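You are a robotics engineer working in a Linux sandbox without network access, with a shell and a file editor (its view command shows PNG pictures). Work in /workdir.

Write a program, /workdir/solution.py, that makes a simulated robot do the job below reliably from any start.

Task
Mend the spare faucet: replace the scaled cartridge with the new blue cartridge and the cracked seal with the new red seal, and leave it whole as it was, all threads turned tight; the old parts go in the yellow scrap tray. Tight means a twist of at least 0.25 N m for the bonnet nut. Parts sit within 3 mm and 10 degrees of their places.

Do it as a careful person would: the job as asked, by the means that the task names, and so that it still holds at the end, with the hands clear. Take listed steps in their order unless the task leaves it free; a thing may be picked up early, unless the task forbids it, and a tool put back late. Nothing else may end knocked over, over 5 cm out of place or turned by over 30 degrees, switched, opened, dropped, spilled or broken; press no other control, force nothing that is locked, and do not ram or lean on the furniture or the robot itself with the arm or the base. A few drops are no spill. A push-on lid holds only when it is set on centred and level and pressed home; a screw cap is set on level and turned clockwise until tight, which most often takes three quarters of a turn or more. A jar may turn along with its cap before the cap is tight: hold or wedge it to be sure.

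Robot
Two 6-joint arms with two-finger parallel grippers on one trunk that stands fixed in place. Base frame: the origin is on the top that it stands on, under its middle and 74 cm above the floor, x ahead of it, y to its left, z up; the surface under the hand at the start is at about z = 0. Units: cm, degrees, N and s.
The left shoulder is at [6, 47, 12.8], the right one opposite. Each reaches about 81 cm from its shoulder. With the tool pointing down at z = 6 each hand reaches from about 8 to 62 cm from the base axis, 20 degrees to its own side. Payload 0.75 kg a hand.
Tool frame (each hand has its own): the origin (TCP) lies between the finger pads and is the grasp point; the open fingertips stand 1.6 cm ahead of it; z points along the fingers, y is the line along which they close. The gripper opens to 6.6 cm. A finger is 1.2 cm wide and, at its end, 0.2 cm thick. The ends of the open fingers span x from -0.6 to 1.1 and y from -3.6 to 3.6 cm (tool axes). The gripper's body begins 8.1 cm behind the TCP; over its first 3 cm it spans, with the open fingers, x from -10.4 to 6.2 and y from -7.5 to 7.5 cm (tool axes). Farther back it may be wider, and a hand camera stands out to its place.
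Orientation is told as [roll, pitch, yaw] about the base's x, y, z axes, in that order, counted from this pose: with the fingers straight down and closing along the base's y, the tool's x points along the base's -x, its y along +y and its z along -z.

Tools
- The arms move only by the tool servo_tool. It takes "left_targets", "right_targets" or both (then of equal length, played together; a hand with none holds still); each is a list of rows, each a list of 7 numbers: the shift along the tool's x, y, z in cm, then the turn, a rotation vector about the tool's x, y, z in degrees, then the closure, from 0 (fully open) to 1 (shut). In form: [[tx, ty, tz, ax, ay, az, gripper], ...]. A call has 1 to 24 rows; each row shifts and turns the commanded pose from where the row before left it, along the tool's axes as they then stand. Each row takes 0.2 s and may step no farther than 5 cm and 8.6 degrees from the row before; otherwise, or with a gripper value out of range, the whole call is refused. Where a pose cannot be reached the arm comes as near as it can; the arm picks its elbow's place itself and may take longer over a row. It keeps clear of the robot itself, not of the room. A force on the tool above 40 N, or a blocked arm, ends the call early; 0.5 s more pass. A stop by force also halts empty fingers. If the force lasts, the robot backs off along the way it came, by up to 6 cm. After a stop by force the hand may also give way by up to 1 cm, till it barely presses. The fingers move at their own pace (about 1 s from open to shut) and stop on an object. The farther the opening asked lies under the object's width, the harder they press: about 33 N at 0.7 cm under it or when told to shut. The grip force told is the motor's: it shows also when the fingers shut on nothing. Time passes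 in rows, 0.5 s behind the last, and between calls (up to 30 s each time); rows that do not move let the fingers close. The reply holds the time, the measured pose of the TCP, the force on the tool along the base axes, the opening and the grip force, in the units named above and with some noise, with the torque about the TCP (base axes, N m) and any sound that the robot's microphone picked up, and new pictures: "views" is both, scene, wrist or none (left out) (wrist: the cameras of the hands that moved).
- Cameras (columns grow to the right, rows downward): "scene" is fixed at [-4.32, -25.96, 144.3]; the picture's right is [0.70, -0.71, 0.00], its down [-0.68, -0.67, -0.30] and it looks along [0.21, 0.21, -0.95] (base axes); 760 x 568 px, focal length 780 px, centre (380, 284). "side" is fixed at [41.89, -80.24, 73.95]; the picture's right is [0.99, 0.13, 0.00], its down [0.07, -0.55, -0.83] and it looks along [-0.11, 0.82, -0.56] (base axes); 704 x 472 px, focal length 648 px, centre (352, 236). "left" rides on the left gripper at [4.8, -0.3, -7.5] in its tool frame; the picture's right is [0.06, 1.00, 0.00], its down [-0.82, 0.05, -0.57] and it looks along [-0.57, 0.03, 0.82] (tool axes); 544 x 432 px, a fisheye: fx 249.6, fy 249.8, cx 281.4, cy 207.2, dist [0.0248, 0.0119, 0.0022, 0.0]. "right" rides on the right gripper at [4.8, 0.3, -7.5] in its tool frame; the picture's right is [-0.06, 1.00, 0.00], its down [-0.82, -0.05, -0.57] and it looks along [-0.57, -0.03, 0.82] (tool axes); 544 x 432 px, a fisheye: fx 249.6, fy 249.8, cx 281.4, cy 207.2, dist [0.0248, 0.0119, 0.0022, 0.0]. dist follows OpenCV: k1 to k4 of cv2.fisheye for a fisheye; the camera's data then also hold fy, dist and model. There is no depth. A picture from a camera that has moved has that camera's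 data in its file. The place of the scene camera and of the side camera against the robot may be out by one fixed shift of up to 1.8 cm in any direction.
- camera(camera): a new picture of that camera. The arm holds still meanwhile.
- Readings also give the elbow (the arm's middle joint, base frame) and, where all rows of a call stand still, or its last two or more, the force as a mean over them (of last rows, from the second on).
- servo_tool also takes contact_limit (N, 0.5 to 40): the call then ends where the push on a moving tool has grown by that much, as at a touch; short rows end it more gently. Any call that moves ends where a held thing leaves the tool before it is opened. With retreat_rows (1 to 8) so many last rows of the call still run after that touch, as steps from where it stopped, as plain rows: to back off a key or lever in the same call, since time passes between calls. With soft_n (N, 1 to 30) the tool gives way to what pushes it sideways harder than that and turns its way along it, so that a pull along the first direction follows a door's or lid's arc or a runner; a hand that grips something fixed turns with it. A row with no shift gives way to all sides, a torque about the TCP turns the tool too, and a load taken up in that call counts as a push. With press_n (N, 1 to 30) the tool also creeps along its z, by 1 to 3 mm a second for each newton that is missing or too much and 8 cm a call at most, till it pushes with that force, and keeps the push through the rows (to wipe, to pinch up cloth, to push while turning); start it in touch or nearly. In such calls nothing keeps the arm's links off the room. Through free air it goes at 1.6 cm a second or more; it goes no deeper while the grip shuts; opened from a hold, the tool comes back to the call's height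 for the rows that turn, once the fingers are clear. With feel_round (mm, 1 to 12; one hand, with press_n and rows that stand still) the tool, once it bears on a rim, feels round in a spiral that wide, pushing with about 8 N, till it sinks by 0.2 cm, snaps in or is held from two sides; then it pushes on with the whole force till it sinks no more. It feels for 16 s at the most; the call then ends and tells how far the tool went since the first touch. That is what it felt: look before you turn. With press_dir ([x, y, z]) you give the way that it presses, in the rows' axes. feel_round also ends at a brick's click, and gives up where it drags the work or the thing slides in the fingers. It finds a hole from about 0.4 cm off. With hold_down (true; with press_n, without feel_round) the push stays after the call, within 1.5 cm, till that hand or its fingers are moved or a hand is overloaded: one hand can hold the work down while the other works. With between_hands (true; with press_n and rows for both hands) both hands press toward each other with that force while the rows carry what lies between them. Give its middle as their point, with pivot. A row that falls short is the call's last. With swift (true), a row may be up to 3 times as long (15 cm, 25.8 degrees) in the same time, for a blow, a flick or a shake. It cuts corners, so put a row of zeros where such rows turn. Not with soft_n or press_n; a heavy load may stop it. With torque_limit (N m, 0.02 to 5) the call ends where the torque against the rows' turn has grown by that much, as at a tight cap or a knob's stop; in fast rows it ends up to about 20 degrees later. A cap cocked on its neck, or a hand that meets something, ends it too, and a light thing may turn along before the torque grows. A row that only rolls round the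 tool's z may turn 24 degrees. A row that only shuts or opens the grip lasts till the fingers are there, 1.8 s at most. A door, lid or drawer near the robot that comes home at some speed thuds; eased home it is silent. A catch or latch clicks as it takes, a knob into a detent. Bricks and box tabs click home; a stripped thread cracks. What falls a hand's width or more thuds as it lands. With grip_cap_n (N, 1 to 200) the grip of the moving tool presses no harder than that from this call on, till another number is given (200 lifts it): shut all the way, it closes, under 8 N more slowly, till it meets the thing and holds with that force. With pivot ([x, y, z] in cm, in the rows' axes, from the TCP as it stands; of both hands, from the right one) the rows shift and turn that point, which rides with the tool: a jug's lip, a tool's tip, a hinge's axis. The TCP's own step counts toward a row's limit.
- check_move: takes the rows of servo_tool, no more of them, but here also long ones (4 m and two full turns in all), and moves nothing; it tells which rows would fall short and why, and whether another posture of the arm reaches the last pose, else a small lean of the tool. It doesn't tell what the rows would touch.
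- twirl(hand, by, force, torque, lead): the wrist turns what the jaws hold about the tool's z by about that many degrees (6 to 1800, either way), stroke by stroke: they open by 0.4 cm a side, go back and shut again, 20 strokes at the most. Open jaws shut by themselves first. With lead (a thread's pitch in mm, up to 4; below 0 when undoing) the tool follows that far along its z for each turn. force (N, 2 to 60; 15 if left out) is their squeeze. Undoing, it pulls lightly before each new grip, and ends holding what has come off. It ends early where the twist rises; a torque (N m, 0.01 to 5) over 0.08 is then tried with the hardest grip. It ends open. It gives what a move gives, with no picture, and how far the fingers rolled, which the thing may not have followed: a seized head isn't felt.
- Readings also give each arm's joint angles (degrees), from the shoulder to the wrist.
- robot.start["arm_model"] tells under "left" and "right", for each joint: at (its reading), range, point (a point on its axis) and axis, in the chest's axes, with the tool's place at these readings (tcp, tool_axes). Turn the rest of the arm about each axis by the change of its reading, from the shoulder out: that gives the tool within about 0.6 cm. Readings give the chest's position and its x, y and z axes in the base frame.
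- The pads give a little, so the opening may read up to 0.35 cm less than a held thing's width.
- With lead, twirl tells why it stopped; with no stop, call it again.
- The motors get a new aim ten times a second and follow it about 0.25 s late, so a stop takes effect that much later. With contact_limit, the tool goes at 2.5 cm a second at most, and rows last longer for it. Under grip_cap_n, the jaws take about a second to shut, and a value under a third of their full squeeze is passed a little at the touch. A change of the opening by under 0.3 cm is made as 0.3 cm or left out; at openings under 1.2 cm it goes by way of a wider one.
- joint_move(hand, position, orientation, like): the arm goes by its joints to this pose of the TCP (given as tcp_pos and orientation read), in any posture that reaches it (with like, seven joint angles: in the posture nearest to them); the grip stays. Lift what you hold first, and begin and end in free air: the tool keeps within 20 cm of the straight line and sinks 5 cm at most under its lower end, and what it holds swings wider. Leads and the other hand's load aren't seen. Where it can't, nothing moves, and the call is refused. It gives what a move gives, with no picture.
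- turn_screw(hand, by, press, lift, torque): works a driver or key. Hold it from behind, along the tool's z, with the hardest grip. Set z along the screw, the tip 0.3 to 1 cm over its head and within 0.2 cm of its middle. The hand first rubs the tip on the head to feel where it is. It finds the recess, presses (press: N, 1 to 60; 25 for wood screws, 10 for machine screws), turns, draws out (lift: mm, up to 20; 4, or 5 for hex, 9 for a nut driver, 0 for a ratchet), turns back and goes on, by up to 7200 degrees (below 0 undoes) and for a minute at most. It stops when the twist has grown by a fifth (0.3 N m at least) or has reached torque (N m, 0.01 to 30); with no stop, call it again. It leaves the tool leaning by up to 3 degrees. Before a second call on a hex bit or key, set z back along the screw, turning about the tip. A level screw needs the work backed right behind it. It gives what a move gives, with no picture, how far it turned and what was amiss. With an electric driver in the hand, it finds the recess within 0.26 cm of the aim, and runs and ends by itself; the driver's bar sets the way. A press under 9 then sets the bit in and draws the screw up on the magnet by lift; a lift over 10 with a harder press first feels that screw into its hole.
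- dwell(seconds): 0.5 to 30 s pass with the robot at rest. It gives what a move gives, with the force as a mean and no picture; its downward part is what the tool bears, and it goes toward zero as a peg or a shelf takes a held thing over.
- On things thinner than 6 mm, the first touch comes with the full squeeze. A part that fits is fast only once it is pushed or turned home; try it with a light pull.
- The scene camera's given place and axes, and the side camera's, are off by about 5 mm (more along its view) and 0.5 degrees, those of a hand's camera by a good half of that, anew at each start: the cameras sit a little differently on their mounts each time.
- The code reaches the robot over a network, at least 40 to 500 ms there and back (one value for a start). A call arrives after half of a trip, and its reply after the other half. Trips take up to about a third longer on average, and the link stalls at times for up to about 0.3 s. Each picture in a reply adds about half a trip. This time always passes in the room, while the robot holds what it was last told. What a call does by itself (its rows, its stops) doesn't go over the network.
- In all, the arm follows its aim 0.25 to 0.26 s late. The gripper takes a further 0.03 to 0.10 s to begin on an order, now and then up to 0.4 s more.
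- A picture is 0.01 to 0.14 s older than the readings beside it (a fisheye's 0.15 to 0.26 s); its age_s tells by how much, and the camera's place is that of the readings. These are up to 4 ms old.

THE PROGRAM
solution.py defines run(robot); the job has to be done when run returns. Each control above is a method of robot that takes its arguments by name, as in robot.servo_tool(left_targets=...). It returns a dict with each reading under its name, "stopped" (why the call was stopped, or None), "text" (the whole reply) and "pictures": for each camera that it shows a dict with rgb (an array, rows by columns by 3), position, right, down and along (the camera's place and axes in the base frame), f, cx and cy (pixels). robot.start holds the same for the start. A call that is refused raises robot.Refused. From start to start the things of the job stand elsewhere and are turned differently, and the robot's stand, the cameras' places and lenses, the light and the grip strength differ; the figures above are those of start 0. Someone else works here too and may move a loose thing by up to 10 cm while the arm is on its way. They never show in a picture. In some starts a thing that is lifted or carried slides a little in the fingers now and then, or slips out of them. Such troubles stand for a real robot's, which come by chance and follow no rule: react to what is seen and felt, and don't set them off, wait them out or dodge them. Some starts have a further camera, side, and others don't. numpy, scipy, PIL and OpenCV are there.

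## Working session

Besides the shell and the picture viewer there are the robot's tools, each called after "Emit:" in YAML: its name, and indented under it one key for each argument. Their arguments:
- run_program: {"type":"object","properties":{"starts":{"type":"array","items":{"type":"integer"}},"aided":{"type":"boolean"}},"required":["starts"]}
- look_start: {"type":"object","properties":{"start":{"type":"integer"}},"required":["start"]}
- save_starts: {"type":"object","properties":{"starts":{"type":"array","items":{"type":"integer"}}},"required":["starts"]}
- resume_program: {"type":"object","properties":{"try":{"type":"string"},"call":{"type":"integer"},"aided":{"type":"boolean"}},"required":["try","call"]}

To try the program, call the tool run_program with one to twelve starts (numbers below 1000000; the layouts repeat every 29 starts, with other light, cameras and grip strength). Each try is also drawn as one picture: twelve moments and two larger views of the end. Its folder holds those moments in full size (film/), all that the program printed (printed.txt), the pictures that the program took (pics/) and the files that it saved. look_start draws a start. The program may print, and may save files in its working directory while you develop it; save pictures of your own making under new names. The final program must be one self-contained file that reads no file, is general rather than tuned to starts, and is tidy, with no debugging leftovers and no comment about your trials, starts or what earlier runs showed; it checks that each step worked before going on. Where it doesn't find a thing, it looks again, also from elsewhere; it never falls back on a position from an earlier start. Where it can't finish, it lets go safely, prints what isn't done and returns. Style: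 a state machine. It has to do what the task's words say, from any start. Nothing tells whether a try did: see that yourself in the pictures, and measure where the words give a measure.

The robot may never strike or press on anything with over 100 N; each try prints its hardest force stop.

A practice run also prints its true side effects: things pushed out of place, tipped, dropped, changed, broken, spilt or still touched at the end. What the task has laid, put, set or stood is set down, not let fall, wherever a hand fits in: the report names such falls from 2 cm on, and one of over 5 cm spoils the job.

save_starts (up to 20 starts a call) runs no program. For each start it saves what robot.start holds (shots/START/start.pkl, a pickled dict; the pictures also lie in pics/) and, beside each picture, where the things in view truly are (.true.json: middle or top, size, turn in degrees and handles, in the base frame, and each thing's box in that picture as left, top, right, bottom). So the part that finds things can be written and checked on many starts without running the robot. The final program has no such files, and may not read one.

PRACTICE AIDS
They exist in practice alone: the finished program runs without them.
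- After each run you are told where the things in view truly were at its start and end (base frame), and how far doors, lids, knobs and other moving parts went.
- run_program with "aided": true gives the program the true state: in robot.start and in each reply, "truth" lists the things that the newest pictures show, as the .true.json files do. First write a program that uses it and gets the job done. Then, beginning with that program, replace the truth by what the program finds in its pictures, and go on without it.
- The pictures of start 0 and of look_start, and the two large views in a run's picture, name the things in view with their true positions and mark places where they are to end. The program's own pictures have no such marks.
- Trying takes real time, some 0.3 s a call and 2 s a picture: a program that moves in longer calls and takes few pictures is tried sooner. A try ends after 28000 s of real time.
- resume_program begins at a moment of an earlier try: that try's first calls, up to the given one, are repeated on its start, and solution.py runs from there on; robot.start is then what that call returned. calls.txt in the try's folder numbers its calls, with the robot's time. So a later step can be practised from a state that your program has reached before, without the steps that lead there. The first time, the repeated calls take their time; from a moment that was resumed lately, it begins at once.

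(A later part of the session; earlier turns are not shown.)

```bash
cd /workdir && ls && wc -l src/*.py && cat build.py && cat dev_tail.py
```

```text
__pycache__
board.py
build.py
bundle.py
calib.py
calls.py
cmd_.py
data.py
dev_head.py
dev_tail.py
dims.pkl
dims.py
dims2.pkl
e1.py
e2.py
e3.py
e4.py
e5.py
e6.py
e7.py
ed.py
exp1.py
exp2.py
exp3.py
exp4.py
exp5.py
fake.py
fing.py
fr.py
kin.py
lg.py
lib.py
logs.py
mont.py
old
pics
plot.py
pr.py
pr2.py
pr3.py
pr4.py
pr5.py
pr6.py
pr7.py
pr8.py
pr9.py
runs
sec.sh
shots
show.sh
simarm.py
solution.py
src
start0
sysid.py
sysid2.py
t1.py
t10.py
t11.py
t12.py
t13.py
t14.py
t15.py
t16.py
t17.py
t18.py
t19.py
t2.py
t20.py
t21.py
t22.py
t3.py
t4.py
t5.py
t6.py
t7.py
vis.py
  281 src/a_base.py
  143 src/b_solids.py
  162 src/c_board.py
  321 src/d_arm.py
  300 src/e_bench.py
  443 src/f_hand.py
  320 src/g_job.py
 1970 total
import sys,glob,re
# build.py dev <extra file> | final
mode=sys.argv[1]; parts=[open(f).read() for f in sorted(glob.glob('/workdir/src/*.py'))]
if mode!='final':
    parts.insert(1,open('/workdir/dev_head.py').read())
    for f in sys.argv[2:]: parts.append('\n\n'+open(f).read())
src=''.join(parts)
if mode=='final': src=''.join(l for l in src.splitlines(True) if '# DEV' not in l)
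compile(src,'solution.py','exec')
open('/workdir/solution.py' if mode!='lib' else '/workdir/lib.py','w').write(src)
def entered(job, state):
    dbg("######", state, job.visits[state], "t", max([h.reply["t"] for h in job.hands.values()], default=0), "#%d" % NCALL[0])
    LOG.append(("note", "state " + state))
_run = run
def run(robot):
    learn(robot.start)
    try:
        _run(robot)
    except Exception:
        dbg(traceback.format_exc()); print(traceback.format_exc()[-200:])
    dump(robot)
```

```bash
cd /workdir && cat src/g_job.py
```

```text
# ---------------------------------------------------------------- the job as a state machine

OPPOSITE = {"left": "right", "right": "left"}


class Job:
    """Each state is a method that returns the next one's name, or raises Trouble and is entered again."""
    STEPS = {"survey": "find the faucet", "lever_off": "take the lever off", "dome_off": "take the dome off",
             "undo_nut": "undo the bonnet nut", "nut_off": "take the nut off", "scrap_seal": "scrap the cracked seal",
             "scrap_cartridge": "scrap the scaled cartridge", "fit_cartridge": "fit the new cartridge",
             "fit_seal": "fit the new seal", "nut_on": "put the nut on", "tighten_nut": "tighten the nut",
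             "dome_on": "put the dome on", "lever_on": "put the lever on", "check": "check the work"}
    HANDY = (15, 0, -15, 30, -30)  # leans by which a part may be taken just to move it

    def __init__(self, robot):
        self.robot, self.bench, self.hands, self.visits = robot, Bench(), {}, Counter()

    def use(self, side=None):
        """The hand on that side, or else the one nearer to the faucet; the other one withdraws."""
        left, right = (level_length(self.bench.faucet.p - self.hands[s].shoulder()) for s in ("left", "right"))
        side = side or ("right" if right < left - 4 else "left")
        self.hands[OPPOSITE[side]].rest()
        return self.hands[side]

    def locate(self, hand, part):
        """Finds a part that is lost. What the hand does not find or get at, the other one sets down midway between them."""
        other, bench = self.hands[OPPOSITE[hand.side]], self.bench
        if part.beyond == hand.side or other.held is part:
            self.use(other.side)
            if part.where is None:
                other.find(part)
            if part.where == "loose":
                other.take(part, other.choose_grasp(part, part.level_grasps(self.HANDY)))
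                other.raise_by(3.0)
            if part.where == "hand":
                other.put([p for p in bench.side_spots(1) + bench.side_spots(-1) if abs(other.frame.place(p)[1]) < 12])
            self.use(hand.side)
        if part.where is None:
            hand.find(part)

    def survey(self):
        bench, pictures = self.bench, self.robot.start["pictures"]
        if self.visits["survey"] > 1:
            pictures = {name: self.robot.camera(camera=name)["pictures"][name] for name in pictures}
        fixed = [View(pictures[name]) for name in ("scene", "side") if name in pictures]
        frame, quality = find_board(fixed[0])
        if quality < 0.5 and len(fixed) > 1:
            frame, quality = find_board(fixed[1])
        dbg("board", frame.p, frame.yaw, quality)  # DEV
        self.hands = self.hands or {side: Hand(self.robot, side, frame, bench) for side in ("left", "right")}
        if quality < 0.4:
            for hand in self.hands.values():
                hand.frame = upright(30)
                hand.rest()
            raise Trouble("the board with the faucet is not to be found")
        views = [view.posed(frame.inverse() @ view.pose) for view in fixed]
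        for side, hand in self.hands.items():
            hand.frame = frame
            views.append(hand.look(pictures[side]))
        bench.search_tray(views[-2]) or bench.search_tray(views[0])
        for part in (bench.cartridge, bench.seal):
            part.pose = next((upright(*p) for p in bench.tinted_spots(views, part)), None)
        hand = self.use()
        if hand.side == "left":
            hand.find_tray()
        else:
            hand.find(bench.cartridge)
        return "lever_off"

    # ---- taking it apart

    def park(self, hand, part, heading):
        """Takes a part off the faucet and stands it on the board."""
        self.locate(hand, part)
        if part.where == "faucet":
            hand.take(part, part.grasp(heading, hand.lean()))
            hand.pull_off()
        if part.where == "hand":
            hand.put(self.bench.side_spots(hand.sign))

    def lever_off(self):
        self.park(self.use(), self.bench.lever, 0)
        return "dome_off"

    def dome_off(self):
        hand = self.use()
        self.park(hand, self.bench.dome, hand.facing())
        return "undo_nut"

    def undo_nut(self):
        hand = self.use()
        hand.enter_nut()
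        try:
            for _ in range(6 if self.visits["nut_off"] == 0 else 2):
                hand.regrip_nut(-165)
                hand.roll(165)
        finally:
            hand.leave_nut()
        return "nut_off"

    def nut_off(self):
        hand, nut = self.use(), self.bench.nut
        if nut.where == "faucet":
            hand.take(nut, nut.grasp(hand.facing(), hand.lean()))
            tool, before = hand.pose(), hand.carried().p[2]
            hand.raise_by(1.1, step=0.25)
            if hand.carried().p[2] < before + 0.4:
                hand.sink(tool)
                hand.release("faucet")
                return "undo_nut"
            hand.pull_off()
        self.park(hand, nut, hand.facing())
        return "scrap_seal"

    def scrap(self, hand, part):
        """Sees to it that a part which is off the faucet ends in the tray. One that fell there is set down anew."""
        self.locate(hand, part)
        if part.where == "loose" and (part.fell or not self.bench.scrapped(part)):
            grasp, part.fell = hand.choose_grasp(part, part.level_grasps(self.HANDY)), False
            if grasp or not self.bench.scrapped(part):
                hand.take(part, grasp)
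                hand.raise_by(3.0)
        if part.where == "hand":
            hand.find_tray()
            hand.put(self.bench.tray_spots())
        if part.where is None:
            hand.find(part)
        if not self.bench.scrapped(part):
            raise Trouble("the %s is not seen in the tray" % part.name)

    def scrap_seal(self):
        hand, part = self.use("left"), self.bench.old_seal
        self.locate(hand, part)
        if part.where == "faucet":
            hand.peel(part, self.bench.old_cartridge)
        self.scrap(hand, part)
        return "scrap_cartridge"

    def scrap_cartridge(self):
        hand, part = self.use("left"), self.bench.old_cartridge
        self.locate(hand, part)
        if part.where == "faucet":
            hand.take(part, part.grasp(-90, hand.lean()))
            hand.pull_off()
        self.scrap(hand, part)
        return "fit_cartridge"

    # ---- building it up

    def fetch(self, hand, part, grasps):
        """Lifts a loose part by one of the grasps, which count on it standing. Till one of them can be made, it is
        set down anew: turned up by a quarter if it has fallen over, or else where the hand gets at it.
        So is one that has twice failed to go on."""
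        if hand.held is part and not part.detour:
            part.misfits += 1
            part.detour, part.wanted = part.misfits % 2 == 0, grasps[::len(grasps) // 6 + 1]
        for _ in range(6):
            if hand.held is part and part.detour:
                hand.put(self.bench.side_spots(hand.sign))
                if part.solid is CARTRIDGE and not part.wanted:
                    part.where = None
            self.locate(hand, part)
            if part.where != "loose":
                return
            fallen = part.pose.tilt > 45
            if part.solid is CARTRIDGE and not fallen:
                hand.find_lug(part)
            wanted = part.righting_grasps() if fallen else grasps
            grasp = hand.choose_grasp(part, wanted)
            if grasp is None:
                hand.take(part, hand.choose_grasp(part, part.level_grasps(self.HANDY)))
                part.detour, part.wanted = True, wanted[::len(wanted) // 6 + 1]
            else:
                hand.take(part, grasp)
                if fallen:
                    part.detour, part.up = True, unit(part.up * (part.up @ grasp.R[:, 2]) - grasp.R[:, 2])
            hand.raise_by(3.0)
        raise Trouble("the %s cannot be got into the hand as it is needed" % part.name)

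    def refit(self, hand, part, grasps):
        """Brings a part onto the faucet and lets it go there."""
        self.fetch(hand, part, grasps)
        if part.where == "faucet" and part.pose.p[2] > part.sunk:
            hand.take(part, part.grasp(grasps[0].yaw if part.symmetry else hand.facing(), hand.lean()))
            hand.pull_off()
        if part.where == "hand":
            hand.fit()

    def any_heading(self, hand, part):
        """Grasps for a round part; the first one brings it back turned as it was."""
        return [part.grasp(hand.facing() + turn, hand.lean()) for turn in range(0, 360, 15)]

    def fit_cartridge(self):
        hand, part = self.use("right"), self.bench.cartridge
        self.refit(hand, part, [part.grasp(90, hand.lean())])
        if 0.25 < hand.proud(part) < 1.0:
            hand.tamp(part, 0, 15)
            hand.proud(part)
        if part.pose.p[2] > part.seat + 0.25:
            raise Trouble("the new cartridge is not home")
        part.pose = upright(z=part.seat)
        return "fit_seal"

    def fit_seal(self):
        hand, bench, part = self.use("right"), self.bench, self.bench.seal
        self.fetch(hand, part, self.any_heading(hand, part))
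        if part.where == "hand":
            hand.slip_over()
        part.pose = upright(z=part.seat)
        if not bench.sight_seal(hand.over_faucet(), part):
            part.where, part.pose = None, bench.pose_of(part)
            raise Trouble("the new seal is not seen round the cartridge")
        return "nut_on"

    def nut_on(self):
        hand = self.use()
        self.refit(hand, self.bench.nut, self.any_heading(hand, self.bench.nut))
        return "tighten_nut"

    def tighten_nut(self):
        hand, nut = self.use(), self.bench.nut
        hand.enter_nut()
        try:
            for stroke in range(16):
                foot = hand.regrip_nut(105)
                if stroke % 4 == 3 and foot > nut.seat + 0.55:
                    hand.press(8)
                if hand.roll(-105, rows=24, torque_limit=0.3):
                    continue
                note("stop", hand)  # DEV
                if foot > nut.seat + 0.35:
                    hand.roll(165)
                    continue
                hand.regrip_nut(0)
                if not hand.roll(-16, rows=11, torque_limit=0.33):
                    note("tight", hand)  # DEV
                    nut.pose = upright(z=nut.seat)
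                    return "dome_on"
                note("not tight", hand)  # DEV
        finally:
            hand.leave_nut()
        raise Trouble("the nut does not get tight")

    def snap_on(self, hand, part, grasps, opening):
        """Fits a part and presses it till it snaps."""
        if part.where != "faucet":
            hand.heard = ""
        self.refit(hand, part, grasps)
        for force in (28, 30, 30, None):
            proud = hand.proud(part)
            if proud < 0.25 and ("snap" in hand.heard or force is None):
                part.pose = upright(z=part.seat)
                return
            if force is None or part.seat + proud > part.sunk:
                raise Trouble("the %s does not snap home" % part.name)
            hand.tamp(part, opening, force)

    def dome_on(self):
        hand = self.use()
        self.snap_on(hand, self.bench.dome, self.any_heading(hand, self.bench.dome), 2.9)
        return "lever_on"

    def lever_on(self):
        hand = self.use()
        self.snap_on(hand, self.bench.lever, [self.bench.lever.grasp(0, hand.lean())], 1.3)
        return "check"

    def check(self):
        hand, bench = self.use("left"), self.bench
        for part in (bench.old_seal, bench.old_cartridge):
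            if part.where == "loose":
                view = hand.overlook(part.pose.p, 14)
                if not bench.sight_loose(view, part):
                    part.where = None
                if not bench.sight_loose(view, bench.tray):
                    hand.find_tray()
            self.scrap(hand, part)
        hand.rest()
        return "done"

    # ---- after trouble

    def recover(self):
        for hand in self.hands.values():
            if hand.held is None and hand.closure > 0.99:
                hand.grip(min(max(hand.width, hand.held_width) + 1.4, FULL_OPEN))
        if self.bench.lost:
            hand = next((hand for hand in self.hands.values() if hand.held), None) or self.use()
            self.bench.search_faucet(hand.overlook(self.bench.faucet.p, 28))

    def give_up(self, state):
        """Sets down what the hands hold, on a free spot or else right below, and withdraws them."""
        for hand in self.hands.values():
            for step in (lambda: hand.held and hand.put(self.bench.side_spots(hand.sign)),
                         lambda: hand.held and hand.sink(hand.pose().at_height(2), 2.5),
                         lambda: hand.held and hand.release("loose"), hand.rest):
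                try:
                    step()
                except (Trouble, self.robot.Refused) as trouble:
                    print("while letting go:", trouble)
        names = list(self.STEPS)
        print("Not done:", "; ".join(self.STEPS[name] for name in names[names.index(state):]))


def run(robot):
    job, state = Job(robot), "survey"
    while state != "done":
        job.visits[state] += 1
        if job.visits[state] > 7:
            return job.give_up(state)
        try:
            entered(job, state)  # DEV
            job.recover()
            state = getattr(job, state)()
        except (Trouble, robot.Refused) as trouble:
            print("%s: %s" % (job.STEPS[state], trouble))
            dbg("TROUBLE", state, trouble)  # DEV
    print("The faucet is mended.")
```

```bash
cd /workdir && cat src/f_hand.py
```

```text
# ---------------------------------------------------------------- handling the parts

def clearance(tool, opening, things):
    """How far the points stay from the hand, taken as boxes (x from, x to, half width, z from, z to),
    and how far its body stays from the board and from the leaflet that leans behind that."""
    half = opening / 2
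    x0, x1, wide, z0, z1 = vec([-0.5, 1.0, half + 0.8, 0.6, 1.6], [-0.8, 1.2, half + 1.8, -0.9, 0.6],
                               [-1.5, 1.8, half + 3.0, -2.8, -0.9], [-2.5, 2.5, half + 4.2, -8.1, -2.8],
                               [2.5, 6.4, 2.2, -8.1, -7.0], [-10.4, 6.2, 7.5, -18.0, -8.1]).T
    x, y, z = tool.local(things[level_length(things - tool.p) < 16]).T[..., None]
    gaps = np.maximum([np.maximum(x0 - x, x - x1), np.abs(y) - wide, np.maximum(z0 - z, z - z1)], 0)
    floor, wall = tool.place(HAND_CORNERS)[:, 2] - BOARD[4], BOARD[1] + 3 - tool.place(HAND_BODY) @ vec(1, 0, -0.35)
    return min(np.sqrt((gaps ** 2).sum(0).min(initial=99)), floor.min(), wall.min())


class Hand(Arm):
    """An arm that finds, takes, sets down and fits parts."""

    def lean(self):
        """How far the tool has to lean to reach over the faucet."""
        return float(np.clip(20 + 1.8 * (level_length(self.bench.faucet.p - self.shoulder()) - 55), 20, 36))

    def facing(self):
        return self.outward(self.bench.faucet.p) - self.bench.faucet.yaw

    def hover(self, tool):
        return next((tool.back(distance) for distance in (8.5, 6.5) if self.reaches(tool.back(distance))), tool.back(4.5))

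    def choose(self, options, opening, but=None, merits=None, spare=4):
        """Each option is a list of tool poses. Returns the index of the one with the most room and the least twist
        among those that the arm can reach, or None."""
        things = self.bench.obstacles(but)
        rooms = np.array([min(clearance(tool, opening, things) for tool in tools) for tools in options])
        twists = np.array([max(abs(self.twist(tool)) for tool in tools) for tools in options])
        ranks = np.minimum(rooms, 1.5) - 0.005 * twists + (0 if merits is None else np.array(merits))
        refusals = 0
        for k in np.argsort(-ranks):
            tools = options[k]
            if rooms[k] > 0.1 and refusals < 12 and all(self.reaches(tool.back(up), spare) for tool in tools for up in (0, 5)):
                if self.may_pass(self.route(tools[0].back(5)) + tools[:1]):
                    dbg("  chose", k, "of", len(options), "room %.1f twist %.0f" % (rooms[k], twists[k]))  # DEV
                    return k
                refusals += 1
        return None

    # ---- looking

    def viewpoint(self, p, distance, turn=0):
        """A tool pose that looks down onto a place, or None."""
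        tools = [Pose(vec(p[0], p[1], 2), attitude(self.outward(p) + turn + swing, lean)).back(distance + more)
                 for more in (0, 5, 10) for lean in (10, 25, 40) for swing in (0, -30, 30, -60, 60)]
        k = self.choose([[tool] for tool in tools], FULL_OPEN + 3, merits=-0.1 * np.arange(len(tools)))
        return None if k is None else tools[k]

    def overlook(self, p, distance, turn=0):
        tool = self.viewpoint(p, distance, turn)
        if tool is None:
            raise Trouble("the %s hand gets no view of %s" % (self.side, np.round(p[:2])))
        return self.travel(tool, look=True)

    def over_faucet(self):
        """A view of the faucet from close above."""
        tool = self.bench.axis() @ Pose(UP * 16, attitude(self.facing(), self.lean()))
        view = self.travel(tool.back(4), look=True)
        self.renew(view)
        return view

    def renew(self, view):
        """Sights the held part and the faucet."""
        if self.held and not self.bench.sight_held(view, self):
            raise Trouble("the %s is not seen in the hand" % self.held.name)
        if not self.bench.sight_faucet(view, self.held.bulk(self.pose()) if self.held else Solid()):
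            raise Trouble("the faucet is not seen where it was")

    def find(self, part):
        """Looks for a part where it was last, then round about from two sides, then over this hand's side of the bench."""
        bench, last = self.bench, [part.pose.place(part.middle)] if part.pose else []
        note("find " + part.name, self)  # DEV
        self.closure, part.beyond = 0.0, None
        if last and level_length(last[0] - bench.faucet.p) < 7:
            view = self.over_faucet()
            if part.solid is SEAL:
                foot, share = part.seat, bench.sight_seal(view, part)
            else:
                foot, share = bench.gauge(view, part, part.seat, bench.top(), slack=3.0)
            if share > 0.33:
                part.where, part.pose = "faucet", upright(z=foot)
                return
        if last and self.confirm(part, last[0]):
            return
        areas = [vec(x, y * self.sign, 0) for x, y in ((0, 18), (-14, 20), (-4, 34), (-14, 0), (8, 0), (0, -16))]
        for centre, turn in [(p, turn) for p in last for turn in (-40, 40)] + [(p, 0) for p in areas]:
            tool = self.viewpoint(centre, 22, turn)
            if tool is None:
                continue
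            view = self.travel(tool, look=True)
            leads = bench.tinted_spots([view], part) if part.new else []
            if any(self.confirm(part, lead) for lead in leads):
                return
            pose, share = bench.search(view, part, centre, 12)
            if share > 0.3 and self.confirm(part, pose.place(part.middle)):
                return
        part.beyond = self.side
        raise Trouble("the %s hand does not find the %s" % (self.side, part.name))

    def confirm(self, part, p):
        """Looks for a part at a place from close by; tells whether it is there."""
        tool = self.viewpoint(p, 9 + part.height)
        pose, share = self.bench.search(self.travel(tool, look=True), part, p, 3) if tool else (None, 0.0)
        if share > 0.45:
            part.where, part.pose = "loose", pose
        return share > 0.45

    def find_tray(self):
        tray = self.bench.tray
        for centre, turn in [(tray.pose.p, turn) for turn in (0, 50) if tray.pose] + [(vec(x, 20, 0), 0) for x in (6, -6)]:
            if self.bench.search_tray(self.overlook(centre, 19, turn)):
                return
        raise Trouble("the tray is not to be found")

    def find_lug(self, part):
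        """Looks at a standing cartridge from side after side till its lug stands out, and turns the part's pose to it."""
        sightings, nearest = [], self.outward(part.pose.p) - part.pose.yaw
        for heading in sorted(range(0, 360, 90), key=lambda heading: abs(wrap(heading - nearest))):
            tools = [part.pose @ part.grasp(heading, lean).back(distance) for distance in (3.5, 6) for lean in (25, 15)]
            k = self.choose([[tool] for tool in tools], part.opening, part, -0.3 * np.arange(len(tools)))
            if k is not None:
                self.closure = 1 - part.opening / FULL_OPEN
                view = self.travel(tools[k], look=True)
                self.sight(view, part)
                sightings += [(self.bench.sight_lug(view, part.pose @ upright(yaw=yaw)), yaw) for yaw in (heading - 90, heading + 90)]
                if max(sightings)[0] > 0.22:
                    break
        part.pose = part.pose @ upright(yaw=max(sightings, default=(0, 0))[1])

    def sight(self, view, part):
        """Renews the place of a part that the hand is making for."""
        if part.where == "faucet":
            self.renew(view)
        elif not self.bench.sight_loose(view, part):
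            part.where = None
            raise Trouble("the %s is not where it was" % part.name)

    # ---- taking and setting down

    def off_ground(self, tool):
        """The pose, raised as far as it takes to keep the fingertips out of the ground."""
        tips = tool.place(FINGERTIPS * [1, 0, 1])
        return tool.plus(max(self.bench.ground(tips[0]) - tips[:, 2].min(), 0) * UP)

    def choose_grasp(self, part, grasps):
        """The best of the grasps for a loose part, the first one if there is little between them, or None."""
        tools = [self.off_ground(part.pose @ grasp) for grasp in grasps]
        k = self.choose([[tool] for tool in tools], part.opening, part, 0.5 * (np.arange(len(tools)) == 0))
        return None if k is None else part.pose.inverse() @ tools[k]

    def approach(self, part, grasp):
        """Brings the open hand to a grasp, sighting the part twice on the way."""
        self.closure = 1 - part.opening / FULL_OPEN
        self.sight(self.travel(self.hover(self.bench.pose_of(part) @ grasp), look=True), part)
        self.sight(self.move((self.bench.pose_of(part) @ grasp).back(2.8), look=True), part)
        self.move(self.bench.pose_of(part) @ grasp, step=1.0)
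        self.settle(self.bench.pose_of(part) @ grasp, 0.12)

    def seize(self, part, grasp, least, most):
        """Shuts the hand, which then holds the part if the width is within these bounds. Returns the width."""
        pose, nominal = self.bench.pose_of(part), grasp.inverse()
        shift = self.pose().local(pose.p) - nominal.p
        width = self.grip(0, grip_cap_n=part.squeeze)
        note("seized " + part.name, self)  # DEV
        if least < width < most:
            part.where, part.pose = "hand", nominal.plus(shift * [1, 0, 1])
            part.up, part.detour, part.wanted, part.fell = pose.R[2], False, [], True
            self.held, self.held_width = part, width
        else:
            self.grip(part.opening)
        return width

    def take(self, part, grasp):
        if grasp is None:
            part.where, part.beyond = None, self.side
            raise Trouble("the %s hand cannot get at the %s" % (self.side, part.name))
        width = part.grip()[1]
        try:
            self.approach(part, grasp)
            if part.solid is SEAL and not on_peg(part.pose.p):
                self.sink(self.pose().plus(-0.7 * UP), 0.35)
            self.seize(part, grasp, width - 0.6, width + 0.4)
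        finally:
            if part.where == "loose":
                part.where = None
        if self.held is None:
            part.where, part.pose = None, self.bench.pose_of(part)
            self.move(self.pose().back(4))
            raise Trouble("the %s was missed" % part.name)

    def peel(self, seal, cartridge):
        """Lifts a seal off the cartridge, which is just as wide. The leaning fingers feel their way down, so that
        their lowest corners pinch the seal alone; a short lift shows whether the cartridge stays."""
        bench, R = self.bench, attitude(self.facing(), max(self.lean(), 30))
        stood = seal.pose

        def grasp(height):
            return Pose(rot_z(self.facing()) @ vec(0.1, 0, height) - R @ TIP, R)

        def reach(height):
            tool = bench.axis() @ stood @ grasp(height)
            self.grip(3.7)
            self.settle(tool, 0.17, 0.14)
            self.swing(WRIST, tool.p[2] - self.pose().p[2])
            note("reached %.2f: %s" % (height, self.pose().p - tool.p), self)  # DEV
            return height + self.pose().p[2] - tool.p[2]

        self.approach(seal, grasp(0.7))
        self.renew(self.look())
        for height in np.arange(0.6, -0.7, -0.12):
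            top = reach(height)
            if self.grip(2.3, grip_cap_n=seal.squeeze) > 2.55:
                break
        for depth in vec(0.18, 0.06, -0.06) + 0.08 * seal.fell:
            self.seize(seal, grasp(reach(top - depth)), 2.55, 3.2)
            if self.held is None:
                break
            start = self.pose().p[2]
            self.swing(SHOULDER, 1.8)
            view = self.look()
            bench.sight_held(view, self)
            foot, share = bench.gauge(view, cartridge, cartridge.seat, cartridge.seat + 1.8, seal.bulk(self.pose()))
            if foot - cartridge.seat < 0.5 * (self.pose().p[2] - start) or share < 0.2:
                return self.pull_off()
            self.lower(start + 0.1)
            self.release("faucet")
            seal.pose = stood
        seal.where, seal.pose = None, bench.pose_of(seal)
        raise Trouble("the %s does not come off alone" % seal.name)

    def carried(self):
        return self.pose() @ self.held.pose

    def raise_by(self, height, step=0.7):
        view = self.move(self.pose().plus(height * UP), step=step, look=True)
        self.bench.sight_held(view, self)
        return view

    def pull_off(self):
        """Draws the held part straight up off the faucet."""
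        self.raise_by(self.bench.top() + 1.0 - self.carried().p[2])
        note("pulled off", self)  # DEV

    def release(self, where):
        """Opens the hand; the part stays on the faucet or loose."""
        part, pose, self.held = self.held, self.carried(), None
        part.where, part.pose = where, upright(z=self.bench.axis().local(pose.p)[2]) if where == "faucet" else pose
        self.grip(part.opening)

    def choose_place(self, spots, up, grasps):
        """The best pose for the held part on one of the spots at which all these grasps can be made, or None."""
        part, bench = self.held, self.bench
        stance, things = part.stance(up), cKDTree(bench.obstacles()[:, :2])
        others = np.array([bench.faucet.p] + [other.pose.p for other in bench.at("loose")])
        places, merits = [], []
        for p in spots:
            for swing in range(-150, 151, 30):
                place = upright(*p, self.outward(p) + swing - (stance @ grasps[-1]).yaw) @ stance
                points = place.place(part.points)
                room = things.query(points[:, :2])[0].min()
                on_table = not inside(BOARD, points, -0.6).any()
                if room > 0.6 and (bench.in_tray(points).all() if bench.in_tray(p) else on_table or inside(BOARD, points, 0.3).all()):
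                    places.append(place)
                    apart, far = level_length(others - p).min(), level_length(p - self.shoulder())
                    merits.append(0.5 * min(room, 2.0) + 0.04 * min(apart, 12) - 0.05 * max(far - 44, 0) - 2 * on_table)
        options = [[self.off_ground(place @ grasp) for grasp in grasps] for place in places]
        k = self.choose(options, part.opening, merits=merits, spare=10) if places else None
        return None if k is None else places[k]

    def put(self, spots):
        """Sets the held part down on the best of the spots."""
        part, bench = self.held, self.bench
        grasp = part.pose.inverse()
        plans = [(part.up, [grasp, wanted]) for wanted in part.wanted] + [(part.up, [grasp]), (self.carried().R[2], [grasp])]
        place = next(filter(None, (self.choose_place(spots, *plan) for plan in plans)), None)
        if place is None:
            raise Trouble("there is no room to set the %s down" % part.name)
        view = self.travel(self.eased((place @ grasp).plus(7 * UP)), look=True)
        bench.sight_held(view, self)
        if bench.in_tray(place.p):
            place = bench.tray.pose.inverse() @ place
            if not bench.sight_loose(view, bench.tray):
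                raise Trouble("the tray is not where it was")
            place = bench.tray.pose @ place
        bench.snags.append(place.place(part.middle))
        tool = self.off_ground(place @ part.pose.inverse())
        self.move(tool.plus(0.9 * UP), step=2.0)
        self.settle(tool.plus(0.9 * UP), 0.25, 0.4, tries=2)
        part.fell = False
        if self.sink(tool.plus(-0.4 * UP), 0.65) > 1.1:
            part.fell = True
            raise Trouble("the %s does not come down on its spot" % part.name)
        note("down " + part.name, self)  # DEV
        bench.snags.pop()
        self.release("loose")
        part.pose = place.plus((part.pose.p - place.p) * [1, 1, 0])
        if not bench.sight_loose(self.move(self.pose().back(5), step=2.0, look=True), part, 0.3):
            part.where = None

    # ---- fitting

    def fitting(self, foot, outward=0.0):
        """The tool's pose that holds the part upright over the faucet's axis, with its foot at this height."""
        held = self.held.pose.inverse()
        if not -5 < np.degrees(np.arctan2(-held.R[2, 0], -held.R[2, 2])) < 48:
            raise Trouble("the %s has turned in the fingers" % self.held.name)
        place = rot_z(self.facing()) @ vec(outward, 0, foot)
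        return self.bench.axis() @ upright(*place, 0 if self.held.symmetry else self.facing() - held.yaw) @ held

    def gone_in(self):
        """Tells by a new view whether the held part has gone into its place."""
        self.renew(self.look())
        foot = self.bench.axis().local(self.carried().p)
        dbg("  foot", foot)  # DEV
        return foot[2] < self.held.sunk and level_length(foot) < 0.5

    def centre(self, foot, outward, tolerance):
        for tries_left in range(3, -1, -1):
            goal = self.fitting(foot, outward)
            miss = (goal @ self.held.pose).p - self.carried().p
            dbg("  centre", foot, -miss)  # DEV
            slack = tolerance + 0.2 * (tries_left == 0)
            if level_length(miss) < slack and abs(miss[2]) < 0.15 + 1.5 * slack:
                return
            if tries_left:
                self.settle(goal, 0.6 * tolerance, 0.1 + tolerance, tries=3)
                self.renew(self.look())
        raise Trouble("the %s does not come to rest over the faucet" % self.held.name)

    def come_over(self, outward=0.0):
        """Brings the held part in over the faucet, and down to just above where it has to enter."""
        entry, clear = self.held.entry, self.bench.top() + 1.2
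        self.renew(self.travel(self.fitting(clear + 0.3, -4), look=True))
        self.settle(self.fitting(clear + 0.1, -4), 0.6, 0.4, tries=2)
        for foot in np.linspace(clear, entry + 1.1, 1 + int((clear - entry + 1.8) / 3.3)):
            self.renew(self.move(self.fitting(foot), step=1.2, look=True))
            self.centre(foot, 0.0, 0.2)
        self.centre(entry + 0.45, outward, 0.08)

    def fit(self):
        """Lowers the held part onto the faucet till it has gone in, and lets it go there."""
        part = self.held
        self.come_over()
        self.swing(SHOULDER, -1.25, touching=True, contact_limit=22)
        note("nodded " + part.name, self)  # DEV
        self.sink(self.fitting(part.sunk - 0.9))
        note("sunk " + part.name, self)  # DEV
        for options in (dict(force=8), dict(force=12, feel_round=4), None):
            if self.gone_in():
                self.press(6)
                return self.release("faucet")
            if options:
                self.press(**options)
                note("pressed %s" % options, self)  # DEV
        raise Trouble("the %s does not go onto the faucet" % part.name)

    def slip_over(self):
        """Works the held seal over the cartridge's collar: its far side dips in first, and drawn inward it
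        lets the near side follow."""
        seal = self.held
        self.come_over(0.25)
        lift, inward = self.fitting(0).p[2], -rot_z(self.facing())[:, 0]
        self.lower(lift + seal.entry - 0.1)
        note("hooked %s" % self.bench.axis().local(self.carried().p), self)  # DEV
        draw = self.arc(WRIST, (self.fitting(0, -0.4).p - self.pose().p) @ inward, inward)
        drop = self.arc(SHOULDER, lift + seal.sunk - self.pose(self.q + draw[-1]).p[2])
        self.follow(self.q + np.vstack([draw, draw[-1], draw[-1] + drop]), touching=True)
        note("lowered %s" % self.bench.axis().local(self.carried().p), self)  # DEV
        self.release("faucet")

    def tamp(self, part, opening, force):
        """Presses a part home from above with the fingertips. They give way outward under the load,
        the less so the more upright they are."""
        spot = rot_z(self.facing()) @ vec(-0.007 * force, 0, part.pose.p[2] + part.height)

        def touching(lean, height):
            R = attitude(self.facing(), lean)
            return self.bench.axis() @ Pose(spot + height * UP - R @ TIP, R)

        lean = next((lean for lean in range(0, 36, 4) if self.reaches(touching(lean, 1.5), 6)), 36)
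        self.renew(self.move(self.pose().at_height(touching(lean, 1.5).p[2]), touching(lean, 1.2), step=1.5, look=True))
        self.grip(opening, grip_cap_n=200)
        self.settle(touching(lean, 0.6), 0.12, 0.35)
        self.swing(SHOULDER, touching(lean, -0.2).p[2] - self.pose().p[2], contact_limit=22)
        self.press(force)
        note("tamped %s %d" % (part.name, force), self)  # DEV
        self.move(self.eased(self.pose().plus((1.5 + force / 12) * UP)), step=0.7)
        note("unloaded", self)  # DEV
        self.closure = 0.0

    def proud(self, part):
        """Backs off, and returns how far a part on the faucet stands above its seat."""
        view = self.over_faucet()
        foot, share = self.bench.gauge(view, part, part.seat, part.sunk + 0.6)
        if share < 0.27:
            foot, share = self.bench.gauge(view, part, part.seat, part.sunk + 0.6, slack=3.0)
        if share < 0.27:
            part.where, part.pose = None, self.bench.pose_of(part)
            raise Trouble("the %s is not seen on the faucet" % part.name)
        part.pose = upright(z=foot)
        return foot - part.seat

    # ---- turning the nut

    def above_nut(self):
        """Poses from which the hand comes down round the nut, straightening as it goes."""
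        return [self.bench.axis() @ Pose(UP * z, attitude(self.facing(), lean)) for z, lean in ((18.5, 15), (15.0, 4), (12.6, 0))]

    def enter_nut(self):
        self.closure = 1 - self.bench.nut.opening / FULL_OPEN
        self.renew(self.travel(self.above_nut()[0], look=True))
        self.move(*self.above_nut()[1:], step=1.5)

    def leave_nut(self):
        self.grip(self.bench.nut.opening)
        self.roll(0)
        self.move(*self.above_nut()[1::-1], step=1.5)

    def regrip_nut(self, angle):
        """Opens, rolls the wrist to the angle, centres it and grips anew; returns the height of the nut's foot."""
        nut = self.bench.nut
        if self.closure > 0.99:
            self.grip(nut.opening)
        if not self.roll(angle, look=True):
            raise Trouble("the hand does not roll freely round the nut")
        view = self.look(self.reply["pictures"][self.side])
        self.renew(view)
        foot, share = self.bench.gauge(view, nut, nut.pose.p[2], nut.pose.p[2])
        if share > 0.3:
            nut.pose = upright(z=foot)
        self.settle(Pose(self.above_nut()[2].p, attitude(self.pose().yaw)), 0.1, 0.3, tries=2)
        if abs(self.grip(0, grip_cap_n=200) + 0.1 - nut.width) > 0.5:
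            raise Trouble("the nut is not between the fingers")
        note("regripped", self)  # DEV
        return nut.pose.p[2]
```

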